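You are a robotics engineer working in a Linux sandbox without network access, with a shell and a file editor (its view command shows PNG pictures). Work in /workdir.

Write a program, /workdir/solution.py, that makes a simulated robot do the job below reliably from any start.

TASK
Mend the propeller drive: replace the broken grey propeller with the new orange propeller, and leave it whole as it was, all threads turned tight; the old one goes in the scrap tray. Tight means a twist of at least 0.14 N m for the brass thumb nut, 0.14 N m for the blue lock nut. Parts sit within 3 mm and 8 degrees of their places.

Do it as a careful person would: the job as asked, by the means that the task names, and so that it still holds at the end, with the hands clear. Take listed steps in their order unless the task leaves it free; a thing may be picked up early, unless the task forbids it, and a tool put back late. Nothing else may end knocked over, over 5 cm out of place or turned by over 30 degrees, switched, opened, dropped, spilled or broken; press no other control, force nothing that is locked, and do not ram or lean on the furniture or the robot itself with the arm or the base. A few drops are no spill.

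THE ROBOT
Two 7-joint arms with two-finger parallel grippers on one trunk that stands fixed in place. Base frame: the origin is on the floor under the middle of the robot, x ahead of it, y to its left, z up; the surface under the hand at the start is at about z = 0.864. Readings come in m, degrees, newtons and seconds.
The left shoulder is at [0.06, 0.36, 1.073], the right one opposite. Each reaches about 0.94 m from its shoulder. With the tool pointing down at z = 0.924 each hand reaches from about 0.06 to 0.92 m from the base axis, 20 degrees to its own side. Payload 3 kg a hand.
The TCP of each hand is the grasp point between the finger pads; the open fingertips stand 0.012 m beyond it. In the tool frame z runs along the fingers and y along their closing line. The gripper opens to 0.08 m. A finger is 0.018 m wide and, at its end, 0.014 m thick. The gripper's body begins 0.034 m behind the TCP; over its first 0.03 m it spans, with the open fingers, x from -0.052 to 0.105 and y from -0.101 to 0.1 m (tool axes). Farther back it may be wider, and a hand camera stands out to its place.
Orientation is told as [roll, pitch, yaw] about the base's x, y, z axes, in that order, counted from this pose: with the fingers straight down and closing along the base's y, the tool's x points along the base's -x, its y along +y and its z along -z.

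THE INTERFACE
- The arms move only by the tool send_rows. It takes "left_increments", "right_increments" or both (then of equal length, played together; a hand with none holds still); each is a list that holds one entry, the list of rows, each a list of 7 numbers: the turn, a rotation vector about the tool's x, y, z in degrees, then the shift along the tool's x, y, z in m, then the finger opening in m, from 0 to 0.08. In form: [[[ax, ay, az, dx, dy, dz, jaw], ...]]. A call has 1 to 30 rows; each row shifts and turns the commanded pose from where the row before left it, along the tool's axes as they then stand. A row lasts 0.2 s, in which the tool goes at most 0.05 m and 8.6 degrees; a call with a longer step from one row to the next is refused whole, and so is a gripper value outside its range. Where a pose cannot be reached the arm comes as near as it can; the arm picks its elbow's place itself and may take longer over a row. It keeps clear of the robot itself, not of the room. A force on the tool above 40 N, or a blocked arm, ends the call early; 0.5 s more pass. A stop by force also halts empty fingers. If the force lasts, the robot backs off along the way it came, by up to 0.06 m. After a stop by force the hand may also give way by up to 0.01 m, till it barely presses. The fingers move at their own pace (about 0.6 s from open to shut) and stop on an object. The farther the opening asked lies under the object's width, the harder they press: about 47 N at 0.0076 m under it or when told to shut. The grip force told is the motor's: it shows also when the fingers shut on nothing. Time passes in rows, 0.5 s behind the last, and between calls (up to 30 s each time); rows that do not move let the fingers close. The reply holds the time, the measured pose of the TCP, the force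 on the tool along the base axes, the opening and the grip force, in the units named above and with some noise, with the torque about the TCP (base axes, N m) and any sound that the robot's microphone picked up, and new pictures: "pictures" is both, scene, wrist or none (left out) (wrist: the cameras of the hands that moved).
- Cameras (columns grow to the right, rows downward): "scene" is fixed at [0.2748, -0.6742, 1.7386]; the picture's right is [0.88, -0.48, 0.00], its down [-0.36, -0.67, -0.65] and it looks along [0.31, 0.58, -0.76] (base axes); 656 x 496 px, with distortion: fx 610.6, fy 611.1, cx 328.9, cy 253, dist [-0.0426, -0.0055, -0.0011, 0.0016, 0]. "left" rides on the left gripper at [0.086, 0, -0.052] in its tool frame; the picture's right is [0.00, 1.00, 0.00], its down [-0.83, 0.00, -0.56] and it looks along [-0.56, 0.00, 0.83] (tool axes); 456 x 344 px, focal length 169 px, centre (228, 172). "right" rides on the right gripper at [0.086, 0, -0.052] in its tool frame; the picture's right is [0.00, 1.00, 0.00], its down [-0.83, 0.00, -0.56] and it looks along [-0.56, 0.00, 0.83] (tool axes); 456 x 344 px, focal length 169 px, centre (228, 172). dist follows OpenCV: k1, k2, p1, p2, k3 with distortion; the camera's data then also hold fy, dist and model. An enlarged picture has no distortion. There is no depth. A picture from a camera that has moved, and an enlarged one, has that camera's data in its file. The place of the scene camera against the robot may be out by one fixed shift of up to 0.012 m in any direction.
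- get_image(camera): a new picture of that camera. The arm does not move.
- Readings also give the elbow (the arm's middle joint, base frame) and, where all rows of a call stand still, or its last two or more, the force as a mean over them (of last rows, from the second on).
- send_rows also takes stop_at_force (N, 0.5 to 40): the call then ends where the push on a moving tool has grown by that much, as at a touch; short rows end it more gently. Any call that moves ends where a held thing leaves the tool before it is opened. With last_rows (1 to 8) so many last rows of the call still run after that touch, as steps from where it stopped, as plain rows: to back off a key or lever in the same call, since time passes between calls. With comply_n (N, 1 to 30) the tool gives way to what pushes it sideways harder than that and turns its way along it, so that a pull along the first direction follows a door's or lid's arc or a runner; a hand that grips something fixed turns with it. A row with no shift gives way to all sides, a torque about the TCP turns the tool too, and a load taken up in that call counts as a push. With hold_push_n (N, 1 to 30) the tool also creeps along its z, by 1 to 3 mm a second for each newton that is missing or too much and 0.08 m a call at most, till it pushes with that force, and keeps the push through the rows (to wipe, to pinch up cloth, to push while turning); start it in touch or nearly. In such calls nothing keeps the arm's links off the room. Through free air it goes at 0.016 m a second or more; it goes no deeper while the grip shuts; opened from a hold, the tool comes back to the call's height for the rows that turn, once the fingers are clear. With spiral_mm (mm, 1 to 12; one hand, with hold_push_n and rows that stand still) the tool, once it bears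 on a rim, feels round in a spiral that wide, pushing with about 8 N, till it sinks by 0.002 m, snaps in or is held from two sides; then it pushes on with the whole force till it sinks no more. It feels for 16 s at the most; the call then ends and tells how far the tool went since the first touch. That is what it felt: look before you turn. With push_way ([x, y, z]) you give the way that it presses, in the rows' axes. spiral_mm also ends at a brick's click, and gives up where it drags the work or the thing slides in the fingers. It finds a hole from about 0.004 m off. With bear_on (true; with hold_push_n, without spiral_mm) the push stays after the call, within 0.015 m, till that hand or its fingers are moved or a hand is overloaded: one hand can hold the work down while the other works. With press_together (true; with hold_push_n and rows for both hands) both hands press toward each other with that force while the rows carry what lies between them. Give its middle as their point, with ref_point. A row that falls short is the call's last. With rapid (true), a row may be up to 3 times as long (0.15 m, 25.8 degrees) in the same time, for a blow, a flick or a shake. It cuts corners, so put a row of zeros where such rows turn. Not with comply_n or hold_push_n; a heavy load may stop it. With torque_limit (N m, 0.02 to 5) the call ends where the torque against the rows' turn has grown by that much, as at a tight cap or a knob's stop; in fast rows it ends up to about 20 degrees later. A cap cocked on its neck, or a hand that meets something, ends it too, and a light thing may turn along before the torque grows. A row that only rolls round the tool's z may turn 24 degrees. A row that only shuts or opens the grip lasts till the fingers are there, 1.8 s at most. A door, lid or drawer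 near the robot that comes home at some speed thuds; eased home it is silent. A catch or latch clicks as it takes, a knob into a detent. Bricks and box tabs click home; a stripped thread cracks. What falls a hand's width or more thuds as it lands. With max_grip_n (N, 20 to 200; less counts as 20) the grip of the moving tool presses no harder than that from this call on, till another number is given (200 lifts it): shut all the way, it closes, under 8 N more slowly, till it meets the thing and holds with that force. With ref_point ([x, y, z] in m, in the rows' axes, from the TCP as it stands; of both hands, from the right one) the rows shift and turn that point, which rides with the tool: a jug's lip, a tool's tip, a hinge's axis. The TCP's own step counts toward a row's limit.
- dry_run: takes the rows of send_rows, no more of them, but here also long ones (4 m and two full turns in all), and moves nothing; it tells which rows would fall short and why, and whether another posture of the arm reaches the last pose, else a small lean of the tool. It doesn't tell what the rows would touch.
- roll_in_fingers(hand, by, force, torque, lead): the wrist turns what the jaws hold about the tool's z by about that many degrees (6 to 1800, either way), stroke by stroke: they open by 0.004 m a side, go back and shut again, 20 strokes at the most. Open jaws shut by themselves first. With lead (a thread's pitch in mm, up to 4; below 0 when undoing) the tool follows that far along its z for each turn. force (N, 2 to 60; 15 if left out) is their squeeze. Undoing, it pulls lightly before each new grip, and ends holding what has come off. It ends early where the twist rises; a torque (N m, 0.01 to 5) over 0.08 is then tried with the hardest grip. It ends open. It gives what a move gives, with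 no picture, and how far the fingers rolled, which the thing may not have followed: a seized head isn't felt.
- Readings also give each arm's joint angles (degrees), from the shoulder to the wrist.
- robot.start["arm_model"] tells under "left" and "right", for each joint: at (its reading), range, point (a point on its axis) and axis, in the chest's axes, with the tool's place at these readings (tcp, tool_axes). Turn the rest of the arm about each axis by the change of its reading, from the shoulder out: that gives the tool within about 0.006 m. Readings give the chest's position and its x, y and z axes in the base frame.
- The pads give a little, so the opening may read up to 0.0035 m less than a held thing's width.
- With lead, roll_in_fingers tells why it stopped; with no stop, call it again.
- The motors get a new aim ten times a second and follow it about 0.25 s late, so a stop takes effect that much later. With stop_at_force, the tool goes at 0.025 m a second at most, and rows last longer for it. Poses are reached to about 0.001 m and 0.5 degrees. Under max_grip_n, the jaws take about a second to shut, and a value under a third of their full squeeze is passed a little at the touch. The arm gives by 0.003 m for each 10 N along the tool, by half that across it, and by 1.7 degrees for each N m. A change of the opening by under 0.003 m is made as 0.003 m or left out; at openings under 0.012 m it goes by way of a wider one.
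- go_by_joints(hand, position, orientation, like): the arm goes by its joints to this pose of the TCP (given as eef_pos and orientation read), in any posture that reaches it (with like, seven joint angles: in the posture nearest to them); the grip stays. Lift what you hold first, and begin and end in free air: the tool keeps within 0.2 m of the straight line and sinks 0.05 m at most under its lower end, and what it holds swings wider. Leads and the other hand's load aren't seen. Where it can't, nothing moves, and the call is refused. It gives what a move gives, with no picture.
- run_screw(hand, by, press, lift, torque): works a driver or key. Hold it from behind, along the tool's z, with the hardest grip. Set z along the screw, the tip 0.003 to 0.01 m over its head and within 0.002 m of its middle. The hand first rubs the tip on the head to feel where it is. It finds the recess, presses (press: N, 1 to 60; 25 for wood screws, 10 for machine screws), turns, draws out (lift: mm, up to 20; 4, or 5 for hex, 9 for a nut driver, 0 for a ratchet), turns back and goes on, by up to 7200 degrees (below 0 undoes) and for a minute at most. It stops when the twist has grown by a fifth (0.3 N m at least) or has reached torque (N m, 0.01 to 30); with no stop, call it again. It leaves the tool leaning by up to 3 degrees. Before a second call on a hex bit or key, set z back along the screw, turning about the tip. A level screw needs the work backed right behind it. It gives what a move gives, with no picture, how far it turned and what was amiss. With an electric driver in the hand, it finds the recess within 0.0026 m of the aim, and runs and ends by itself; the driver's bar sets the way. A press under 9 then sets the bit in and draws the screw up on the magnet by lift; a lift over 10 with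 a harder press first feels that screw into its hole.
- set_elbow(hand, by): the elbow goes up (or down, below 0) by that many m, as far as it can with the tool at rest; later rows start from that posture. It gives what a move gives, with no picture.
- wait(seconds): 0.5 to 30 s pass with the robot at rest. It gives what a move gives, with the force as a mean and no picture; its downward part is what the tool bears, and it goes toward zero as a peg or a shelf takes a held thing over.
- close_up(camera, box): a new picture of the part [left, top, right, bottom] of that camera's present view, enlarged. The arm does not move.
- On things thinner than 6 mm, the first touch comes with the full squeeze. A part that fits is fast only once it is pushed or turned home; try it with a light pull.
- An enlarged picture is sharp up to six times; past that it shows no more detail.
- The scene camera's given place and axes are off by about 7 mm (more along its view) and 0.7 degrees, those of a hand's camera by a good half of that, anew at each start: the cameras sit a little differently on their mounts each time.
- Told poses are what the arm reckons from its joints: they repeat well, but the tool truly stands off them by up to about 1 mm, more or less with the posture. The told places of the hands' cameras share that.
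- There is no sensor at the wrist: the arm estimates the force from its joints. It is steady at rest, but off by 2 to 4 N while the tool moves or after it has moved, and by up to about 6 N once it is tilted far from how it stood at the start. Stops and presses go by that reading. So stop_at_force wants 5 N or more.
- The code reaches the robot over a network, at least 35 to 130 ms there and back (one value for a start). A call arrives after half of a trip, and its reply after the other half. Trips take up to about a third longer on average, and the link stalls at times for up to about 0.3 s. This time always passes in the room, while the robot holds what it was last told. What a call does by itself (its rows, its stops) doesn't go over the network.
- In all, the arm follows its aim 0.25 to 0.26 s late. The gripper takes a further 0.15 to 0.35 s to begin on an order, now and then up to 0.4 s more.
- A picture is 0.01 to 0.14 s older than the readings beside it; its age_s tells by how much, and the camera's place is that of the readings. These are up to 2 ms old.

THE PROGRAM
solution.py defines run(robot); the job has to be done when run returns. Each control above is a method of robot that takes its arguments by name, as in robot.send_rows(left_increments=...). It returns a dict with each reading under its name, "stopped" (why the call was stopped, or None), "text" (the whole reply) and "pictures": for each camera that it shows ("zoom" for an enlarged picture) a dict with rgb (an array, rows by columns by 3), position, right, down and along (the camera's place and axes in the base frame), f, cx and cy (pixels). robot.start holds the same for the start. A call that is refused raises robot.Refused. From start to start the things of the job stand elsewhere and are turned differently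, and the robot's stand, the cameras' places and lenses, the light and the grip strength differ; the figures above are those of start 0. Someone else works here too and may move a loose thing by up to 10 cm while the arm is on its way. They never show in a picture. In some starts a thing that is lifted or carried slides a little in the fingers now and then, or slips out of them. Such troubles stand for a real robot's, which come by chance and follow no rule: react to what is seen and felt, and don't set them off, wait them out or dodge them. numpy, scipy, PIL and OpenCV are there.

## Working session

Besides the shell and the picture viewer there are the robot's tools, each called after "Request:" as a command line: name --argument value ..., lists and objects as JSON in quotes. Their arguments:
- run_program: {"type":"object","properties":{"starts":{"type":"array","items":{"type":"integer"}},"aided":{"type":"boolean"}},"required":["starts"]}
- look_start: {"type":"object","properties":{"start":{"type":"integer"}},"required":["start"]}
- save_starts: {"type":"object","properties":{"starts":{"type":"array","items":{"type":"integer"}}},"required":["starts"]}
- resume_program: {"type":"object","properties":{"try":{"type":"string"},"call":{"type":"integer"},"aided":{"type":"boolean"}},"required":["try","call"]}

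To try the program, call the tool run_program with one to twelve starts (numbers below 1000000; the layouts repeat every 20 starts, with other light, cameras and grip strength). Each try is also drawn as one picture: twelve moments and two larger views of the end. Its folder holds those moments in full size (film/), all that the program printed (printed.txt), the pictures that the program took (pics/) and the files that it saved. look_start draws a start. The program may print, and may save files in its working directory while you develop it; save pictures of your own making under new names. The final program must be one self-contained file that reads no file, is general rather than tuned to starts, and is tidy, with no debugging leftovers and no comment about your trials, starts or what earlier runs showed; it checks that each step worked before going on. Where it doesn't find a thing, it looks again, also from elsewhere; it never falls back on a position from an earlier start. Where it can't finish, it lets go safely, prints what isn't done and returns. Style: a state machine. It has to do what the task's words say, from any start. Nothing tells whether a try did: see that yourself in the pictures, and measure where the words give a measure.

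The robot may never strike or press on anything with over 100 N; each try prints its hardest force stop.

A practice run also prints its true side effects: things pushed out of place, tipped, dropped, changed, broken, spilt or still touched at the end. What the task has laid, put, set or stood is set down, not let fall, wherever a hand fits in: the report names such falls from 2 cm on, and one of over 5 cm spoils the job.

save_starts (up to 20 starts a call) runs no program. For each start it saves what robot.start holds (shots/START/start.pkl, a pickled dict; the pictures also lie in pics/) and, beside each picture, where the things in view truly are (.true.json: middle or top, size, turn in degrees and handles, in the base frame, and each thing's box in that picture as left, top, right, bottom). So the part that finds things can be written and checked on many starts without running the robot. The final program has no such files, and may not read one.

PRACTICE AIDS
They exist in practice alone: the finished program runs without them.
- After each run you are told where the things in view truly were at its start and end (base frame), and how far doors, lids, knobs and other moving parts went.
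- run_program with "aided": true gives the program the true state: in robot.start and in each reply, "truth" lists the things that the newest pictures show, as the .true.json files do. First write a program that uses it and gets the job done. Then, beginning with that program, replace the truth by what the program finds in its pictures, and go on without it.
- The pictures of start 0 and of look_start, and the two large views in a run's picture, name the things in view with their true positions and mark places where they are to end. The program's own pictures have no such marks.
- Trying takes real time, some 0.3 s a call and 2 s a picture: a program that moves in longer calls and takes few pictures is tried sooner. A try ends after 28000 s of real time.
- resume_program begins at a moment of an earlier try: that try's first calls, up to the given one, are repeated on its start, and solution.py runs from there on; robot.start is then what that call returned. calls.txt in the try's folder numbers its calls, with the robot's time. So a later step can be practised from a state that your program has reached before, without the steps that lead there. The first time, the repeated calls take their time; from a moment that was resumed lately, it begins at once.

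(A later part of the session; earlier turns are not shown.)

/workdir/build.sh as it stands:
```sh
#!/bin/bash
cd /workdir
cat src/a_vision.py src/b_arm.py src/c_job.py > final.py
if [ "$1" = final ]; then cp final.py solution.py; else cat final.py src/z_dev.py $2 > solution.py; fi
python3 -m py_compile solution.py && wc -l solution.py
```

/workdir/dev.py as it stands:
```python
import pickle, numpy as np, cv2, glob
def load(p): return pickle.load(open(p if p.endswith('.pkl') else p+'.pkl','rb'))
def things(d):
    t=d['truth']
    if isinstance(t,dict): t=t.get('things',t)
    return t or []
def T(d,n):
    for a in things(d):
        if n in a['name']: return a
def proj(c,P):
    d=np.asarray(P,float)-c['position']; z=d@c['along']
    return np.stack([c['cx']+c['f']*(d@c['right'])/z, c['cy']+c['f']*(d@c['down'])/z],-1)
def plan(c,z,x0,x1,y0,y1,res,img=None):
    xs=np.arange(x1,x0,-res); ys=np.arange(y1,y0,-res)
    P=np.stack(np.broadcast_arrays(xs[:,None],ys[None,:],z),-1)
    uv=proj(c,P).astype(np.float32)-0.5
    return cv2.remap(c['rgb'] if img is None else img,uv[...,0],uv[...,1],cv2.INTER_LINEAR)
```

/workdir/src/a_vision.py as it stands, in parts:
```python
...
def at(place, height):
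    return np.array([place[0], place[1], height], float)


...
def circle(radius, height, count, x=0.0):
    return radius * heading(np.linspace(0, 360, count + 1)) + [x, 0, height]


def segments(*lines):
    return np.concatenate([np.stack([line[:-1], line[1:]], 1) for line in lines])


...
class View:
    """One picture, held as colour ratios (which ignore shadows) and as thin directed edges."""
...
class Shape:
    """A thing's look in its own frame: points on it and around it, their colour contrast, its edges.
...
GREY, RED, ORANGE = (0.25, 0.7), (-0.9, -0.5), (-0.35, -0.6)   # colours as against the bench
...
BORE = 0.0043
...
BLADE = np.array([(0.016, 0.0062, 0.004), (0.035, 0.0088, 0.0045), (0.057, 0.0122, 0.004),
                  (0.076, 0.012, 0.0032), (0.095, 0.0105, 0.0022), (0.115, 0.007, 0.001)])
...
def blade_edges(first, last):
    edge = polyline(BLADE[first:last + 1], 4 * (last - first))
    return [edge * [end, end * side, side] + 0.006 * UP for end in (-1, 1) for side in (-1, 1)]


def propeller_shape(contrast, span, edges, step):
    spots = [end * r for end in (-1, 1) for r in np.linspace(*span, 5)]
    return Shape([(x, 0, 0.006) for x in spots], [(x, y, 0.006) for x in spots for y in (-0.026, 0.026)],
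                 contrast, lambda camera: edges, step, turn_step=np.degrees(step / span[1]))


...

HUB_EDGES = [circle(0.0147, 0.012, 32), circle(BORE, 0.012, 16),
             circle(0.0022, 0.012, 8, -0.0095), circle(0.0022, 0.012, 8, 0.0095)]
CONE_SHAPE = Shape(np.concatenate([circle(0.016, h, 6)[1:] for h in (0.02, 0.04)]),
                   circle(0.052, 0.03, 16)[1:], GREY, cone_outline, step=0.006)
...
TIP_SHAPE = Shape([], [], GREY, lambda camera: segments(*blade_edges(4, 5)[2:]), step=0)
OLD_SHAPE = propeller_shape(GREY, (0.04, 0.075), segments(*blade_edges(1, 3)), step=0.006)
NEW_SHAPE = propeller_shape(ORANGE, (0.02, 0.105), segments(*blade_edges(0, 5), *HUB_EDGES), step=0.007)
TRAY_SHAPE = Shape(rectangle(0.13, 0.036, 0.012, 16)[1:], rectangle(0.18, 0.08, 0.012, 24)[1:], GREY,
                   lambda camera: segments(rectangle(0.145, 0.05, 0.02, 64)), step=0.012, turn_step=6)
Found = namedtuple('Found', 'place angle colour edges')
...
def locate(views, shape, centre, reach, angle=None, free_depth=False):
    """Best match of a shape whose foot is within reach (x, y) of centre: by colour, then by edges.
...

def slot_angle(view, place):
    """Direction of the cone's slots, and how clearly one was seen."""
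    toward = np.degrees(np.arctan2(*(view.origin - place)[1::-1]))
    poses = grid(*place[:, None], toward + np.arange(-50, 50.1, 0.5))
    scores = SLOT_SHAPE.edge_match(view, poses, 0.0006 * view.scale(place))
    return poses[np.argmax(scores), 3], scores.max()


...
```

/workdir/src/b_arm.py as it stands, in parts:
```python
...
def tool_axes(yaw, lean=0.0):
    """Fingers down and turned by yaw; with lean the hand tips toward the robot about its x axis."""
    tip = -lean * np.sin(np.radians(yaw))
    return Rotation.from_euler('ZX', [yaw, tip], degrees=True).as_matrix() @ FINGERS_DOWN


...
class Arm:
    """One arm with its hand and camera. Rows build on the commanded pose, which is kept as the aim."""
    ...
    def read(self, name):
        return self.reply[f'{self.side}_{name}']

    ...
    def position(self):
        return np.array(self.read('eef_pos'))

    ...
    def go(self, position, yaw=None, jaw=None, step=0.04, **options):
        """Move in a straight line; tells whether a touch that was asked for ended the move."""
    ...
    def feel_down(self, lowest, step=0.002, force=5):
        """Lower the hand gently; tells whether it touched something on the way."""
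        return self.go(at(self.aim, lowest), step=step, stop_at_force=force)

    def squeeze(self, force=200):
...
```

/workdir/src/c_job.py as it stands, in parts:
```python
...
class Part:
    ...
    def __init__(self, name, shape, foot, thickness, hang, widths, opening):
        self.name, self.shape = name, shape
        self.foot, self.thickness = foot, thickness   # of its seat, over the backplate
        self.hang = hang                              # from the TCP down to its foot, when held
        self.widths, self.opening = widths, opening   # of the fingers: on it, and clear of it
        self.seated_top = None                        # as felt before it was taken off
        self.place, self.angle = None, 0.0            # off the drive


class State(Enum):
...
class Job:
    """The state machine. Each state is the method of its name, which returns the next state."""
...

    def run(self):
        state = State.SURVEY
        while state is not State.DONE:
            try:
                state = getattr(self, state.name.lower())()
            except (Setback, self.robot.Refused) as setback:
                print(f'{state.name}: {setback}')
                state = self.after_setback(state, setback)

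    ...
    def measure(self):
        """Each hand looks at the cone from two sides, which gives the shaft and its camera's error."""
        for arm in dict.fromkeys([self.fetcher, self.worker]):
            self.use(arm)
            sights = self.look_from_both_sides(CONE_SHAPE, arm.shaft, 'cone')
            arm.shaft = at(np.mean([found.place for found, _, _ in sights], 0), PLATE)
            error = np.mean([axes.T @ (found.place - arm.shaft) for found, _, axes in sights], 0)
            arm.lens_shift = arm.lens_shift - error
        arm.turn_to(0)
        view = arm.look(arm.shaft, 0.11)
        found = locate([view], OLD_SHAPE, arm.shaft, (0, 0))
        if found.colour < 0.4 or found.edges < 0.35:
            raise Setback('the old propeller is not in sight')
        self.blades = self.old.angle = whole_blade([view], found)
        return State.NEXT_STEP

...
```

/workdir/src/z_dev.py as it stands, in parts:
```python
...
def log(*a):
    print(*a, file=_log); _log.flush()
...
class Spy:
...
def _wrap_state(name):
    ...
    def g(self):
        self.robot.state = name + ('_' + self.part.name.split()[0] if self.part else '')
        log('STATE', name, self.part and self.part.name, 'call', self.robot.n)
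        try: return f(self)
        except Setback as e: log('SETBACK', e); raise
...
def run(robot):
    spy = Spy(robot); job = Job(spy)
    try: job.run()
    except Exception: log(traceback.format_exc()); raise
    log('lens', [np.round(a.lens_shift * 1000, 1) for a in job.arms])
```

```bash
cd /workdir && sed -n 300,402p runs/016_start3/log.txt | cut -c1-230; cat > t3.py <<'EOF'
import sys; sys.path.insert(0,'.')
from dev import *
import final as F
ims=[]
for n in ['p028_pick_up_new','p029_pick_up_new','p030_pick_up_new','p031_recover_new']:
    d=load('runs/016_start3/'+n); c=d['pic']; im=cv2.resize(c['rgb'],(760,573),interpolation=cv2.INTER_CUBIC); s=760/c['rgb'].shape[1]
    ims.append(im)
cv2.imwrite('v.png',np.vstack([np.hstack(ims[:2]),np.hstack(ims[2:])])[...,::-1])
EOF
python3 t3.py
```

```text
  #217 t347 send l n6 p[0.6465, 0.3436, 1.102] o[0.0, 0.1, -90.7] F[0.7, 1.9, -1.3] w0.0425 g0 J-89  
  #218 t349 send l n4 p[0.6473, 0.3436, 1.1023] o[0.0, -0.1, 0.3] F[1.6, 1.8, 0.5] w0.0425 g0 J2  
  #219 t350 send l n5 p[0.5004, 0.3396, 1.225] o[0.0, -0.2, -0.2] F[1.7, 2.1, 0.6] w0.0425 g0 J3  
  #220 t352 send r n4 p[0.5006, -0.3397, 1.2245] o[-0.2, 0.2, 90.7] F[-0.5, -0.3, -0.4] w0.0800 g0 J-83  
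  #221 t355 send r n11 p[0.6758, 0.0196, 1.082] o[0.0, 0.3, 90.1] F[-2.2, -2.3, 0.0] w0.0800 g0 J-59  
  #222 t356 send r n3 p[0.6764, 0.0191, 1.028] o[0.0, 0.3, 90.2] F[-0.5, -1.5, -0.5] w0.0218 g0 J-59  
  #223 t357 send r n1 p[0.6764, 0.0191, 1.028] o[0.0, 0.3, 90.2] F[-0.5, -1.5, -0.5] w0.0218 g0 J-59  
  #224 t358 send r n2 p[0.6766, 0.0192, 1.0151] o[0.0, 0.3, 90.2] F[-0.4, -1.3, 1.0] w0.0218 g0 J-59  
  #225 t360 send r n1 p[0.6755, 0.0192, 1.0143] o[0.1, 0.3, 90.2] F[-5.3, -3.3, 1.3] w0.0074 g32 J-59 {'max_grip_n': 30} 
  #226 t361 send r n1 p[0.6755, 0.0192, 1.0143] o[0.1, 0.3, 90.2] F[-0.5, -1.8, 0.6] w0.0215 g0 J-59  
  #227 t362 send r n4 p[0.6765, 0.0191, 1.0144] o[0.1, 0.1, -0.6] F[-0.3, -1.7, -1.1] w0.0215 g0 J27  
  #228 t363 send r n1 p[0.6749, 0.0191, 1.015] o[0.0, 0.1, 0.0] F[0.7, -0.8, -2.2] w0.0215 g0 J27  
  #229 t364 send r n1 p[0.675, 0.0204, 1.0148] o[0.1, 0.1, 0.0] F[1.4, 2.8, -2.5] w0.0074 g34 J27 {'max_grip_n': 30} 
  #230 t366 send r n1 p[0.6749, 0.0189, 1.0149] o[0.1, 0.1, 0.0] F[-0.6, 1.3, -3.4] w0.0226 g0 J27  
STATE pick_up new propeller call 230
  #231 t367 send r n3 p[0.6747, 0.0188, 1.0809] o[0.0, 0.1, 0.0] F[-0.1, -1.9, -1.3] w0.0226 g0 J27  
  #232 t368 send r n4 p[0.6752, 0.0187, 1.081] o[0.0, 0.3, 90.8] F[-0.4, -2.5, -3.3] w0.0445 g0 J-60  
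  #233 t370 send r n8 p[0.6295, -0.2807, 1.0824] o[-0.1, 0.1, 90.3] F[0.3, -0.5, 0.4] w0.0445 g0 J-83  
  #234 t372 send r n4 p[0.6296, -0.2806, 1.081] o[-0.1, 0.1, -0.2] F[-0.8, -2.5, -1.5] w0.0445 g0 J8  
  #235 t373 send r n2 p[0.6298, -0.281, 1.0141] o[-0.1, 0.1, 0.0] F[-0.7, -1.1, -1.1] w0.0445 g0 J6  
  #236 close_up right p020_pick_up_new
     LOCATE NEW_SHAPE [ 0.633  -0.281   0.8824] ang 89.9 col 0.82 edge 0.65
  #237 t377 send r n8 p[0.6298, -0.2809, 1.0137] o[-0.1, -0.2, -179.5] F[-0.8, -1.0, -0.6] w0.0445 g0 J-173  
  #238 t378 send r n1 p[0.6297, -0.2806, 1.0133] o[0.0, -0.1, -179.8] F[-0.4, -0.7, -0.6] w0.0445 g0 J-173  
  #239 close_up right p021_pick_up_new
     LOCATE NEW_SHAPE [ 0.6307 -0.2808  0.8824] ang 89.9 col 0.51 edge 0.62
  #240 t380 send r n4 p[0.6292, -0.2806, 1.0134] o[0.0, 0.0, 89.4] F[0.1, -1.3, -0.4] w0.0445 g0 J-82  
  #241 t381 send r n2 p[0.6318, -0.2808, 0.987] o[0.0, 0.0, 90.0] F[-2.2, -3.4, 0.3] w0.0445 g0 J-84  
  #242 close_up right p022_pick_up_new
     LOCATE NEW_SHAPE [ 0.632  -0.2796  0.8824] ang 89.9 col 0.77 edge 0.60
  #243 t383 send r n1 p[0.6312, -0.2811, 0.9871] o[-4.8, 0.0, 90.0] F[-1.2, -3.4, -0.8] w0.0485 g0 J-82  
  #244 t386 send r n18 p[0.6316, -0.281, 0.9229] o[-4.7, 0.1, 90.0] F[0.0, 1.3, -1.0] w0.0485 g0 J-83 {'stop_at_force': 5} ['stopped in row 15 (right hand): TOUCH']
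SETBACK the hand met something on its way to the new propeller
STATE recover new propeller call 244
  #245 t387 send r n1 p[0.6317, -0.281, 0.9229] o[-4.7, 0.1, 90.0] F[0.0, 1.3, -1.0] w0.0445 g0 J-83  
  #246 t390 send r n8 p[0.6318, -0.281, 1.0825] o[-0.1, 0.1, 90.0] F[-0.6, -0.2, -2.1] w0.0445 g0 J-82  
  #247 t391 send r n3 p[0.6315, -0.2809, 1.134] o[-0.1, 0.1, 90.0] F[-1.9, -1.3, -3.4] w0.0445 g0 J-82  
  #248 t392 send r n4 p[0.632, -0.2809, 1.1349] o[-0.1, 0.0, -0.3] F[-2.3, -0.6, -1.1] w0.0800 g0 J8  
  #249 t393 send r n2 p[0.5921, -0.2807, 1.1343] o[-0.1, -0.2, 0.2] F[-2.8, -1.9, -0.6] w0.0800 g0 J9  
  #250 get_image right p023_recover_new
     LOCATE NEW_SHAPE [ 0.6393 -0.2818  0.864 ] ang 90.2 col 0.64 edge 0.38
  #251 t396 send r n5 p[0.5417, -0.4408, 1.1349] o[-0.1, -0.1, 0.2] F[0.2, -1.1, 1.3] w0.0800 g0 J-7  
  #252 get_image right p024_recover_new
     LOCATE NEW_SHAPE [ 0.6426 -0.2716  0.864 ] ang 89.5 col 0.57 edge 0.46
STATE pick_up new propeller call 252
  #253 t398 send r n4 p[0.5419, -0.4411, 1.1349] o[0.1, 0.1, 89.8] F[-1.3, -3.4, 0.0] w0.0450 g0 J-94  
  #254 t400 send r n6 p[0.6433, -0.2711, 1.0819] o[0.2, 0.2, 89.5] F[0.3, -2.0, 0.1] w0.0450 g0 J-82  
  #255 t402 send r n4 p[0.6432, -0.2713, 1.0825] o[-0.2, 0.3, -0.3] F[0.3, -1.7, -0.5] w0.0450 g0 J7  
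  #256 t403 send r n3 p[0.6429, -0.2719, 0.9943] o[-0.1, 0.2, 0.1] F[-2.1, -2.4, -1.1] w0.0450 g0 J4  
  #257 close_up right p025_pick_up_new
     LOCATE NEW_SHAPE [ 0.637  -0.2817  0.8756] ang 90.0 col 0.58 edge 0.52
  #258 t406 send r n8 p[0.6432, -0.2721, 0.9941] o[-0.1, -0.1, -179.6] F[-1.6, -0.5, -1.1] w0.0450 g0 J-172  
  #259 t407 send r n1 p[0.6432, -0.2719, 0.9943] o[-0.1, -0.1, 179.9] F[-2.1, -0.4, -1.5] w0.0450 g0 J-172  
  #260 close_up right p026_pick_up_new
     LOCATE NEW_SHAPE [ 0.6328 -0.2808  0.8863] ang 90.2 col 0.50 edge 0.60
  #261 t410 send r n4 p[0.6431, -0.2714, 0.9947] o[0.1, -0.1, 89.7] F[-3.0, -1.4, -1.5] w0.0450 g0 J-84  
  #262 t411 send r n1 p[0.6357, -0.2811, 0.9859] o[0.1, -0.1, 90.2] F[-1.3, 0.7, 1.1] w0.0450 g0 J-85  
  #263 close_up right p027_pick_up_new
     LOCATE NEW_SHAPE [ 0.632  -0.2785  0.8809] ang 89.9 col 0.77 edge 0.59
  #264 t412 send r n2 p[0.6352, -0.2812, 1.0113] o[0.1, -0.1, 90.1] F[0.2, -1.7, -1.7] w0.0450 g0 J-84  
  #265 t414 send r n4 p[0.6355, -0.2813, 1.0116] o[-0.1, 0.1, -0.4] F[-0.8, -0.8, 0.3] w0.0450 g0 J6  
  #266 t414 send r n1 p[0.6322, -0.2785, 1.011] o[-0.1, 0.2, 0.1] F[-1.2, -1.3, -0.3] w0.0450 g0 J6  
  #267 close_up right p028_pick_up_new
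     LOCATE NEW_SHAPE [ 0.6316 -0.2811  0.8859] ang 90.0 col 0.83 edge 0.66
  #268 t418 send r n8 p[0.6327, -0.2788, 1.0112] o[0.1, 0.3, -179.5] F[-0.1, -1.5, -0.1] w0.0450 g0 J-174  
  #269 t419 send r n1 p[0.6326, -0.2787, 1.0112] o[0.1, 0.2, 180.0] F[-0.1, -1.8, -0.4] w0.0450 g0 J-173  
  #270 close_up right p029_pick_up_new
     LOCATE NEW_SHAPE [ 0.629  -0.281   0.8794] ang 89.8 col 0.55 edge 0.61
  #271 t422 send r n4 p[0.632, -0.2786, 1.0111] o[0.1, 0.0, 89.2] F[-1.9, -2.2, -3.3] w0.0450 g0 J-83  
  #272 t423 send r n1 p[0.6305, -0.2817, 0.9885] o[0.1, 0.0, 89.7] F[-2.1, -1.3, 0.2] w0.0450 g0 J-84  
  #273 close_up right p030_pick_up_new
     LOCATE NEW_SHAPE [ 0.632  -0.2797  0.8826] ang 89.8 col 0.74 edge 0.61
  #274 t425 send r n1 p[0.63, -0.2811, 0.9883] o[-4.8, 0.0, 89.7] F[-0.7, -2.0, 0.6] w0.0480 g0 J-83  
  #275 t429 send r n18 p[0.6301, -0.281, 0.8979] o[-4.8, 0.0, 89.7] F[-1.6, 0.0, 1.0] w0.0480 g0 J-86 {'stop_at_force': 5} 
  #276 t430 send r n1 p[0.6302, -0.2809, 0.8979] o[-4.8, 0.0, 89.7] F[-1.6, 0.0, 1.0] w0.0289 g40 J-86 {'max_grip_n': 200} 
  #277 t431 send r n4 p[0.63, -0.2811, 0.9223] o[-4.8, 0.0, 89.7] F[-1.6, 0.2, -4.7] w0.0289 g40 J-85  
        TRUE new [0.63, -0.28, 0.914] -90.0 0
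STATE mount new propeller call 277
  #278 t433 send r n7 p[0.6299, -0.281, 1.0812] o[-3.6, 0.0, 89.7] F[0.5, -3.1, -1.3] w0.0289 g40 J-82  
        TRUE new [0.63, -0.28, 1.073] -90.0 1
  #279 t436 send r n8 p[0.6763, 0.0203, 1.0815] o[-3.6, 0.0, 89.6] F[-0.2, -4.2, -0.3] w0.0289 g40 J-59  
        TRUE new [0.677, 0.021, 1.073] -90.0 1
  #280 t437 send r n2 p[0.6752, 0.0205, 1.0489] o[-3.6, -0.1, 89.7] F[0.2, -1.4, 1.3] w0.0289 g40 J-59  
        TRUE new [0.675, 0.022, 1.041] -90.0 1
  #281 t439 send r n21 p[0.6753, 0.0211, 1.0317] o[-3.8, -0.2, 89.7] F[-0.4, -0.1, 0.2] w0.0287 g40 J-58 {'stop_at_force': 6} ['stopped in row 9 (right hand): TOUCH']
        TRUE new [0.675, 0.022, 1.024] -90.0 1
  #282 t440 send r n1 p[0.6753, 0.0211, 1.0316] o[-3.5, 0.1, 89.7] F[-0.3, -0.4, 0.2] w0.0437 g0 J-58  
        TRUE new [0.677, 0.023, 1.02] -87.0 36
  #283 t442 send r n3 p[0.6757, 0.0205, 1.0522] o[-3.5, 0.1, 89.7] F[-0.6, -1.2, 0.4] w0.0437 g0 J-58  
STATE seat new propeller call 283
  #284 t443 send r n1 p[0.6757, 0.0206, 1.0522] o[0.0, -0.1, 89.7] F[-0.6, -2.1, 1.0] w0.0157 g0 J-60  
  #285 t444 send r n1 p[0.6757, 0.0206, 1.0523] o[0.0, -0.1, 89.7] F[-0.5, -2.1, 1.0] w0.0157 g0 J-60  
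  #286 t446 send r n30 p[0.6755, 0.021, 1.0458] o[0.1, -0.1, 89.7] F[-1.4, -1.8, 1.8] w0.0157 g0 J-60 {'stop_at_force': 5} ['stopped in row 6 (right hand): TOUCH']
        TRUE new [0.677, 0.023, 1.02] -89.0 35
     TOP new propeller 1.0338 seated None shaft [0.6755 0.0204 0.976 ]
  #287 t447 send r n1 p[0.6752, 0.0206, 1.0481] o[0.0, -0.1, 89.7] F[-0.3, -2.4, -0.5] w0.0437 g0 J-60  
        TRUE new [0.677, 0.023, 1.02] -88.0 35
  #288 t448 send r n1 p[0.6752, 0.0206, 1.048] o[0.0, -0.1, 89.7] F[-0.4, -2.3, -0.4] w0.0437 g0 J-60  
  #289 t449 send r n2 p[0.6754, 0.0208, 1.0369] o[0.1, -0.1, 89.7] F[-0.4, -2.7, 1.5] w0.0437 g0 J-60  
  #290 t451 send r n1 p[0.6758, 0.0204, 1.037] o[0.2, 0.0, 89.9] F[-0.8, -0.8, -0.1] w0.0000 g31 J-60 {'max_grip_n': 200} 
        TRUE new [0.758, 0.011, 0.87] -97.0 0
  #291 t452 send r n1 p[0.6758, 0.0203, 1.0369] o[0.2, 0.0, 89.9] F[-0.8, -0.8, -0.2] w0.0442 g0 J-60  
SETBACK the fingers missed the new propeller
```

View /workdir/v.png

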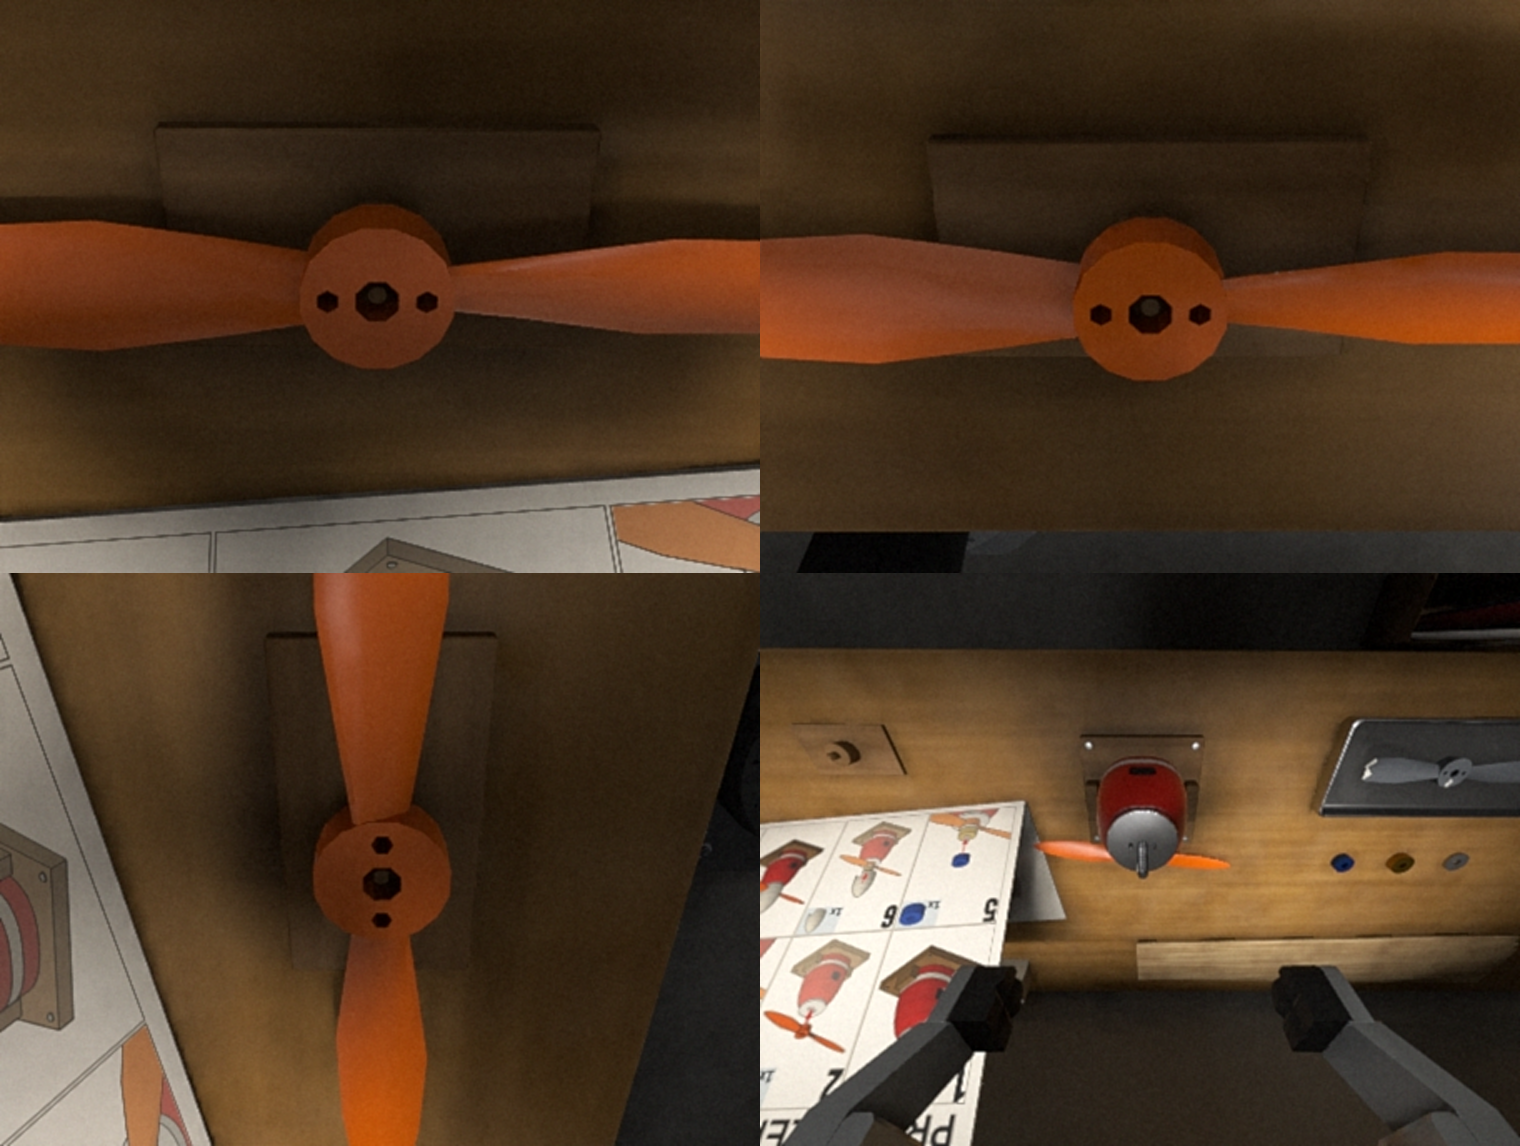

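```bash
cd /workdir && python3 - <<'EOF'
import re
def sub(path, old, new, count=1):
    s=open(path).read()
    assert s.count(old)>=1, (path, old)
    if count==1: assert s.count(old)==1, ('multi', old)
    open(path,'w').write(s.replace(old,new))
A,B,C='src/a_vision.py','src/b_arm.py','src/c_job.py'
sub(B,'''        """Lower the hand gently; tells whether it touched something on the way."""
        return self.go(at(self.aim, lowest), step=step, stop_at_force=force)
''','''        """Lower the hand gently; tells whether it met something. A touch counts once it repeats."""
        touch = np.inf
        while True:
            stopped = self.go(at(self.aim, lowest), step=step, stop_at_force=force)
            if self.position[2] > touch - 0.001:
                return True
            if not stopped:
                return False
            touch = self.position[2]
''')
sub(A,'''def slot_angle(view, place):''','''def crossing(origins, targets):
    """The point nearest to the lines of sight from the origins through the targets."""
    rays = [(target - origin) / np.linalg.norm(target - origin) for origin, target in zip(origins, targets)]
    across = np.array([np.eye(3) - np.outer(ray, ray) for ray in rays])
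    return np.linalg.solve(across.sum(0), np.einsum('kij,kj->i', across, origins))


def slot_angle(view, place):''')
EOF
./build.sh; cat > t3.py <<'EOF'
import sys; sys.path.insert(0,'.')
from dev import *
import final as F
from final import *
HUB=Shape(circle(0.012,0.012,10)[1:], [(x,y,0.006) for x in (-0.01,0.01) for y in (-0.026,0.026)], ORANGE, lambda c: segments(*HUB_EDGES), step=0.003)
for run,pairs,ls in [('016_start2',[('p018','p019'),('p021','p022')],[-4.4,1.9,0.6]),('016_start3',[('p020','p021'),('p025','p026'),('p028','p029')],[-7.8,-2.3,12.9])]:
  for pr in pairs:
    vs=[];
    for n,yaw in zip(pr,(0,180)):
        c=load('runs/%s/%s_pick_up_new'%(run,n))['pic']; vs.append(View(c,tool_axes(yaw)@np.array(ls)/1000))
    for nm,sh,fd in (('new',NEW_SHAPE,True),('new',NEW_SHAPE,False),('hub',HUB,True),('hub',HUB,False)):
        fs=[locate([v],sh,np.array([0.63,-0.28,0.884]),(0.021,0.021),angle=90 if nm=='hub' else None,free_depth=fd) for v in vs]
        m=sh.face.mean(0)*[0,0,1]
        p=crossing([v.origin for v in vs],[f.place+m for f in fs])-m
        print(run,pr,nm,fd,[np.round(f.place,4) for f in fs],np.round([f.edges for f in fs],2),'->',np.round(p,4))
EOF
python3 t3.py
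```

```text
1065 solution.py
016_start2 ('p018', 'p019') new True [array([ 0.6281, -0.2805,  0.8877]), array([ 0.627 , -0.2807,  0.8823])] [0.65 0.66] -> [ 0.6288 -0.2806  0.8863]
016_start2 ('p018', 'p019') new False [array([ 0.63  , -0.2806,  0.884 ]), array([ 0.6276, -0.2806,  0.884 ])] [0.66 0.65] -> [ 0.6287 -0.2806  0.8865]
016_start2 ('p018', 'p019') hub True [array([ 0.6279, -0.2806,  0.8882]), array([ 0.6289, -0.2808,  0.8866])] [0.74 0.74] -> [ 0.6288 -0.2807  0.8865]
016_start2 ('p018', 'p019') hub False [array([ 0.6301, -0.2808,  0.884 ]), array([ 0.6277, -0.2808,  0.884 ])] [0.69 0.73] -> [ 0.6288 -0.2808  0.8865]
016_start2 ('p021', 'p022') new True [array([ 0.6308, -0.2806,  0.8823]), array([ 0.627 , -0.2804,  0.8823])] [0.65 0.66] -> [ 0.6289 -0.2807  0.8863]
016_start2 ('p021', 'p022') new False [array([ 0.63  , -0.2806,  0.884 ]), array([ 0.6276, -0.2806,  0.884 ])] [0.66 0.65] -> [ 0.6288 -0.2807  0.8865]
016_start2 ('p021', 'p022') hub True [array([ 0.6281, -0.2807,  0.8878]), array([ 0.6287, -0.2807,  0.8862])] [0.74 0.7 ] -> [ 0.6288 -0.2807  0.8864]
016_start2 ('p021', 'p022') hub False [array([ 0.6301, -0.2807,  0.884 ]), array([ 0.6277, -0.2806,  0.884 ])] [0.69 0.69] -> [ 0.6289 -0.2807  0.8865]
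016_start3 ('p020', 'p021') new True [array([ 0.6331, -0.2811,  0.8824]), array([ 0.6308, -0.2809,  0.8824])] [0.65 0.62] -> [ 0.6319 -0.281   0.8848]
016_start3 ('p020', 'p021') new False [array([ 0.6324, -0.2811,  0.884 ]), array([ 0.6315, -0.2808,  0.884 ])] [0.67 0.63] -> [ 0.632  -0.281   0.8849]
016_start3 ('p020', 'p021') hub True [array([ 0.6307, -0.2811,  0.8871]), array([ 0.6324, -0.2808,  0.8859])] [0.79 0.74] -> [ 0.6319 -0.2809  0.8848]
016_start3 ('p020', 'p021') hub False [array([ 0.6323, -0.281 ,  0.884 ]), array([ 0.6315, -0.2808,  0.884 ])] [0.74 0.72] -> [ 0.6319 -0.2809  0.8848]
016_start3 ('p025', 'p026') new True [array([ 0.6462, -0.2505,  0.8557]), array([ 0.6302, -0.2811,  0.8826])] [0.17 0.6 ] -> [ 0.6322 -0.2681  0.8901]
016_start3 ('p025', 'p026') new False [array([ 0.6292, -0.2533,  0.884 ]), array([ 0.6313, -0.2809,  0.884 ])] [0.16 0.6 ] -> [ 0.6301 -0.2673  0.8873]
016_start3 ('p025', 'p026') hub True [array([ 0.6311, -0.2813,  0.8868]), array([ 0.6328, -0.2808,  0.8864])] [0.77 0.79] -> [ 0.6319 -0.2811  0.8851]
016_start3 ('p025', 'p026') hub False [array([ 0.6324, -0.2813,  0.884 ]), array([ 0.6311, -0.2809,  0.884 ])] [0.71 0.75] -> [ 0.6319 -0.2811  0.8851]
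016_start3 ('p028', 'p029') new True [array([ 0.6334, -0.2811,  0.8825]), array([ 0.6305, -0.2809,  0.8825])] [0.66 0.64] -> [ 0.632  -0.281   0.8853]
016_start3 ('p028', 'p029') new False [array([ 0.6326, -0.2811,  0.884 ]), array([ 0.6311, -0.2811,  0.884 ])] [0.66 0.64] -> [ 0.6319 -0.2811  0.8855]
016_start3 ('p028', 'p029') hub True [array([ 0.6309, -0.2811,  0.8875]), array([ 0.6324, -0.281 ,  0.8864])] [0.8  0.75] -> [ 0.6319 -0.2811  0.8854]
016_start3 ('p028', 'p029') hub False [array([ 0.6326, -0.2811,  0.884 ]), array([ 0.6311, -0.281 ,  0.884 ])] [0.74 0.72] -> [ 0.6319 -0.2811  0.8855]
```

```bash
cd /workdir && cat >> src/z_dev.py <<'EOF'
    pickle.dump(SNAPS, open('states.pkl', 'wb'))
SNAPS = {}
_PARTS = ['cone', 'blue', 'brass', 'washer', 'old', 'new']
def _enc(job, v):
    if isinstance(v, Part): return ('@part', [n for n in _PARTS if getattr(job, n) is v][0])
    if isinstance(v, Arm): return ('@arm', job.arms.index(v))
    if isinstance(v, State): return ('@state', v.name)
    if isinstance(v, Found): return ('@found', [_enc(job, x) for x in v])
    if isinstance(v, np.ndarray): return ('@array', v.tolist()) if v.size < 100 else ('@big', v.shape, v.astype(np.float16).tobytes())
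    if isinstance(v, (list, tuple)): return ('@' + type(v).__name__, [_enc(job, x) for x in v])
    if isinstance(v, np.generic): return v.item()
    return v
def _dec(job, v):
    if not isinstance(v, tuple): return v
    t = v[0]
    if t == '@part': return getattr(job, v[1])
    if t == '@arm': return job.arms[v[1]]
    if t == '@state': return State[v[1]]
    if t == '@found': return Found(*[_dec(job, x) for x in v[1]])
    if t == '@array': return np.array(v[1])
    if t == '@big': return np.frombuffer(v[2], np.float16).astype(float).reshape(v[1])
    return {'@list': list, '@tuple': tuple}[t](_dec(job, x) for x in v[1])
def snapshot(job, state):
    e = lambda o, skip: {k: _enc(job, v) for k, v in o.__dict__.items() if k not in skip}
    import zlib
    SNAPS[job.robot.n, state] = zlib.compress(pickle.dumps(dict(job=e(job, ['robot', 'arms'] + _PARTS), arms=[e(a, ['robot', 'reply']) for a in job.arms],
        parts={n: {k: _enc(job, v) for k, v in getattr(job, n).__dict__.items() if k in ('seated_top', 'place', 'angle', 'lying')} for n in _PARTS})))
def restore(robot, blob, call):
    import zlib, base64
    d = pickle.loads(zlib.decompress(base64.b64decode(blob)))
    spy = Spy(robot); spy.n = call
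    init = Arm.__init__
    def bare(self, r, side): self.robot, self.side, self.reply = r, side, r.start
    Arm.__init__ = bare; job = Job(spy); Arm.__init__ = init
    for a, s in zip(job.arms, d['arms']): a.__dict__.update({k: _dec(job, v) for k, v in s.items()})
    job.__dict__.update({k: _dec(job, v) for k, v in d['job'].items()})
    for n, s in d['parts'].items(): getattr(job, n).__dict__.update({k: _dec(job, v) for k, v in s.items()})
    return job
def go_on(job, state):
    try: job.run(State[state.upper()])
    except Exception: log(traceback.format_exc()); raise
    finally: pickle.dump(SNAPS, open('states.pkl', 'wb'))
EOF
python3 - <<'EOF'
def sub(path, old, new):
    s=open(path).read()
    assert s.count(old)==1, (s.count(old), old)
    open(path,'w').write(s.replace(old,new))
A,B,C,Z='src/a_vision.py','src/b_arm.py','src/c_job.py','src/z_dev.py'
sub(Z,"""        log('STATE', name, self.part and self.part.name, 'call', self.robot.n)
""","""        log('STATE', name, self.part and self.part.name, 'call', self.robot.n); snapshot(self, name)
""")
sub(Z,"""    except Exception: log(traceback.format_exc()); raise
    log('lens', [np.round(a.lens_shift * 1000, 1) for a in job.arms])
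    pickle.dump(SNAPS, open('states.pkl', 'wb'))
""","""    except Exception: log(traceback.format_exc()); raise
    finally: pickle.dump(SNAPS, open('states.pkl', 'wb'))
    log('lens', [np.round(a.lens_shift * 1000, 1) for a in job.arms])
""")
sub(C,"""    def run(self):
        state = State.SURVEY
        while""","""    def run(self, state=State.SURVEY):
        while""")
# shapes
sub(A,'''def propeller_shape(contrast, span, edges, step):
    spots = [end * r for end in (-1, 1) for r in np.linspace(*span, 5)]
    return Shape([(x, 0, 0.006) for x in spots], [(x, y, 0.006) for x in spots for y in (-0.026, 0.026)],
                 contrast, lambda camera: edges, step, turn_step=np.degrees(step / span[1]))
''','''def propeller_shape(contrast, first, last, hub=True):
    """A propeller whose blades show between these two of their stations."""
    spots = [end * r for end in (-1, 1) for r in np.linspace(BLADE[first, 0] + 0.004, BLADE[last, 0] - 0.006, 5)]
    face, lines = [(x, 0, 0.006) for x in spots], blade_edges(first, last)
    if hub:
        face += [(x, y, 0.012) for x in (-0.004, 0.004) for y in (-0.011, 0.011)]
        lines += [circle(0.0147, 0.012, 32), circle(BORE, 0.012, 16),
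                  circle(0.0022, 0.012, 8, -0.0095), circle(0.0022, 0.012, 8, 0.0095)]
    edges = segments(*lines)
    return Shape(face, [(x, y, 0.006) for x in spots for y in (-0.026, 0.026)], contrast,
                 lambda camera: edges, step=0.006, turn_step=np.degrees(0.006 / spots[-1]))
''')
sub(A,'''HUB_EDGES = [circle(0.0147, 0.012, 32), circle(BORE, 0.012, 16),
             circle(0.0022, 0.012, 8, -0.0095), circle(0.0022, 0.012, 8, 0.0095)]
''','')
sub(A,'''OLD_SHAPE = propeller_shape(GREY, (0.04, 0.075), segments(*blade_edges(1, 3)), step=0.006)
NEW_SHAPE = propeller_shape(ORANGE, (0.02, 0.105), segments(*blade_edges(0, 5), *HUB_EDGES), step=0.007)
''','''BLADES_SHAPE = propeller_shape(GREY, 1, 3, hub=False)
OLD_SHAPE = propeller_shape(GREY, 0, 3)
NEW_SHAPE = propeller_shape(ORANGE, 0, 5)
''')
sub(C,"found = locate([view], OLD_SHAPE, arm.shaft, (0, 0))","found = locate([view], BLADES_SHAPE, arm.shaft, (0, 0))")
EOF
./build.sh; cat > t3.py <<'EOF'
import sys,time; sys.path.insert(0,'.')
from dev import *
import final as F
from final import *
for run,pairs,ls in [('016_start2',[('p018','p019'),('p021','p022')],[-4.4,1.9,0.6]),('016_start3',[('p020','p021'),('p025','p026'),('p028','p029')],[-7.8,-2.3,12.9])]:
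  for pr in pairs:
    vs=[];
    for n,yaw in zip(pr,(0,180)):
        c=load('runs/%s/%s_pick_up_new'%(run,n))['pic']; vs.append(View(c,tool_axes(yaw)@np.array(ls)/1000))
    for cen in ([0.63,-0.28,0.884],[0.641,-0.27,0.864],[0.622,-0.293,0.874]):
        sh=NEW_SHAPE; t=time.time()
        fs=[locate([v],sh,np.array(cen),(0.024,0.024),free_depth=True) for v in vs]
        m=sh.face.mean(0)*[0,0,1]
        p=crossing([v.origin for v in vs],[f.place+m for f in fs])-m
        print(run,pr,[np.round(f.place,4) for f in fs],np.round([f.edges for f in fs],2),np.round([f.colour for f in fs],2),np.round([f.angle for f in fs],1),'->',np.round(p,4),round(time.time()-t,1))
EOF
python3 t3.py; cat t_vis.py
```

```text
1112 solution.py
016_start2 ('p018', 'p019') [array([ 0.6282, -0.2805,  0.8876]), array([ 0.627 , -0.2806,  0.8823])] [0.63 0.65] [0.8  0.49] [89.8 90.2] -> [ 0.6288 -0.2806  0.8864] 2.1
016_start2 ('p018', 'p019') [array([ 0.6335, -0.2808,  0.8777]), array([ 0.6247, -0.2807,  0.8777])] [0.59 0.61] [0.81 0.48] [89.6 90.2] -> [ 0.6289 -0.2808  0.8869] 2.0
016_start2 ('p018', 'p019') [array([ 0.6285, -0.2806,  0.887 ]), array([ 0.6222, -0.2806,  0.8722])] [0.63 0.54] [0.8 0.5] [89.9 90.5] -> [ 0.6287 -0.2807  0.8866] 2.1
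016_start2 ('p021', 'p022') [array([ 0.6284, -0.2806,  0.8873]), array([ 0.6285, -0.2807,  0.8859])] [0.63 0.63] [0.86 0.6 ] [90.2 90. ] -> [ 0.6288 -0.2807  0.8865] 2.1
016_start2 ('p021', 'p022') [array([ 0.6285, -0.2808,  0.8872]), array([ 0.6206, -0.2799,  0.8699])] [0.63 0.49] [0.86 0.62] [90.2 90.8] -> [ 0.6287 -0.2807  0.8867] 2.1
016_start2 ('p021', 'p022') [array([ 0.6284, -0.2807,  0.8874]), array([ 0.6217, -0.28  ,  0.8722])] [0.63 0.52] [0.86 0.61] [90.2 90.5] -> [ 0.6287 -0.2807  0.8867] 2.1
016_start3 ('p020', 'p021') [array([ 0.633 , -0.2809,  0.8825]), array([ 0.6307, -0.2808,  0.8825])] [0.66 0.61] [0.8  0.51] [89.8 89.9] -> [ 0.6319 -0.2809  0.8848] 2.2
016_start3 ('p020', 'p021') [array([ 0.631 , -0.2811,  0.8866]), array([ 0.6323, -0.2809,  0.8856])] [0.66 0.62] [0.82 0.51] [90.1 90. ] -> [ 0.6319 -0.281   0.8847] 2.1
016_start3 ('p020', 'p021') [array([ 0.6311, -0.281 ,  0.8863]), array([ 0.6322, -0.2808,  0.8855])] [0.66 0.62] [0.82 0.52] [90.  89.9] -> [ 0.6318 -0.2809  0.8848] 2.0
016_start3 ('p025', 'p026') [array([ 0.6331, -0.2814,  0.8826]), array([ 0.6302, -0.2811,  0.8826])] [0.58 0.6 ] [0.65 0.66] [89.9 89.7] -> [ 0.6319 -0.2811  0.8852] 2.0
016_start3 ('p025', 'p026') [array([ 0.6306, -0.2811,  0.8876]), array([ 0.6325, -0.2808,  0.8861])] [0.59 0.59] [0.72 0.68] [90.  89.4] -> [ 0.6318 -0.2811  0.8849] 1.9
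016_start3 ('p025', 'p026') [array([ 0.632 , -0.2813,  0.8847]), array([ 0.6323, -0.2809,  0.8856])] [0.59 0.6 ] [0.66 0.67] [89.9 90.2] -> [ 0.6319 -0.2812  0.8849] 1.9
016_start3 ('p028', 'p029') [array([ 0.6311, -0.281 ,  0.8869]), array([ 0.6305, -0.281 ,  0.8825])] [0.64 0.63] [0.86 0.6 ] [90.1 89.8] -> [ 0.6319 -0.281   0.8852] 2.0
016_start3 ('p028', 'p029') [array([ 0.6311, -0.281 ,  0.8868]), array([ 0.6324, -0.2809,  0.8864])] [0.65 0.62] [0.86 0.61] [90.1 90. ] -> [ 0.6319 -0.281   0.8854] 2.0
016_start3 ('p028', 'p029') [array([ 0.6311, -0.2811,  0.887 ]), array([ 0.6251, -0.281 ,  0.8724])] [0.65 0.47] [0.86 0.58] [90.1 90.4] -> [ 0.6318 -0.2809  0.8856] 2.0
from dev import *
import time
exec(open('src/a_vision.py').read())
W=ring_shape(0.0135,0.005,GREY); BR=ring_shape(0.0133,0.011,BRASS); BL=ring_shape(0.0118,0.011,BLUE)
CAL={0:(1.9,-1,-8.8),1:(4.2,-1.5,-4.6),2:(-0.9,1.6,8.5),5:(-4,-2,3.6),19:(-1,0.2,-5.2)}
def view(f,cal=True):
    d=load('runs/'+f); s=int(f.split('/')[0].split('start')[1]); v=View(d['pic'])
    if cal: v=View(d['pic'],-v.axes.T@np.array(CAL[s])/1000)
    return d,v
def test(f,shape,name,z,reach=(0.1,0.1),cal=True,free=False):
    d,v=view(f,cal); a=T(d,name)
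    if a is None: print(f,name,'no truth'); return
    P=at(a.get('centre',a.get('top')),z)
    t=time.time(); m=locate([v],shape,P+[0.0011,0.0023,0],reach,free_depth=free)
    print('%-28s %-8s err %s ang %.1f col %.2f edge %.2f  %.1fs'%(f,name,np.round((m.place-P)*1000,1),m.angle,m.colour,m.edges,time.time()-t))
    return v,m
if __name__=='__main__':
    for f in ('012_start0/partsz','012_start0/parts','012_start0/washer_parked'):
        for sh,n in ((W,'washer'),(BR,'brass'),(BL,'blue')): test(f,sh,n,BENCH)
    test('011_start0/brass_parkedz',BR,'brass',BENCH); test('011_start0/blue_parkedz',BL,'blue',BENCH); test('012_start0/washer_parkedz',W,'washer',BENCH)
    test('012_start0/over_tray',TRAY_SHAPE,'tray',BENCH);test('012_start0/in_tray',TRAY_SHAPE,'tray',BENCH); test('012_start0/in_tray',OLD_SHAPE,'tray',0.868)
    print('negatives')
    test('011_start0/brass_parkedz',W,'brass',BENCH); test('011_start0/blue_parkedz',W,'blue',BENCH); test('012_start0/washer_parkedz',BL,'washer',BENCH);test('012_start0/washer_parkedz',BR,'washer',BENCH)
    for sh in (W,BR,BL): test('014_start1/survey1',sh,'tray',BENCH,(0.2,0.4)); test('014_start5/cone_far',sh,'cone',BENCH)
    test('014_start1/survey1',CONE_SHAPE,'tray',BENCH,(0.2,0.4));test('012_start0/partsz',CONE_SHAPE,'brass',BENCH,(0.2,0.4))
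    for s in (1,2,5,19):
        r='014_start%d/'%s
        v,m=test(r+'cone_parkedz',CONE_SHAPE,'cone',BENCH,free=True); print('   slot',slot_angle(v,m.place),T(load('runs/'+r+'cone_parkedz'),'cone')['yaw'])
        v,m=test(r+'cone_far',CONE_SHAPE,'cone',BENCH,free=True); print('   slot (not facing)',slot_angle(v,m.place))
        test(r+'survey0',DRIVE_SHAPE,'cone',PLATE,(0.25,0.6),False); test(r+'r_survey',DRIVE_SHAPE,'cone',PLATE,(0.25,0.6),False)
        test(r+'survey1',TRAY_SHAPE,'tray',BENCH,(0.25,0.6))
        test(r+'r_survey',NEW_SHAPE,'orange',STAND,(0.25,0.6),False)
        test(r+'new_p90',NEW_SHAPE,'orange',STAND,(0.03,0.03),False,True); test(r+'new_m90',NEW_SHAPE,'orange',STAND,(0.03,0.03),False,True)
```

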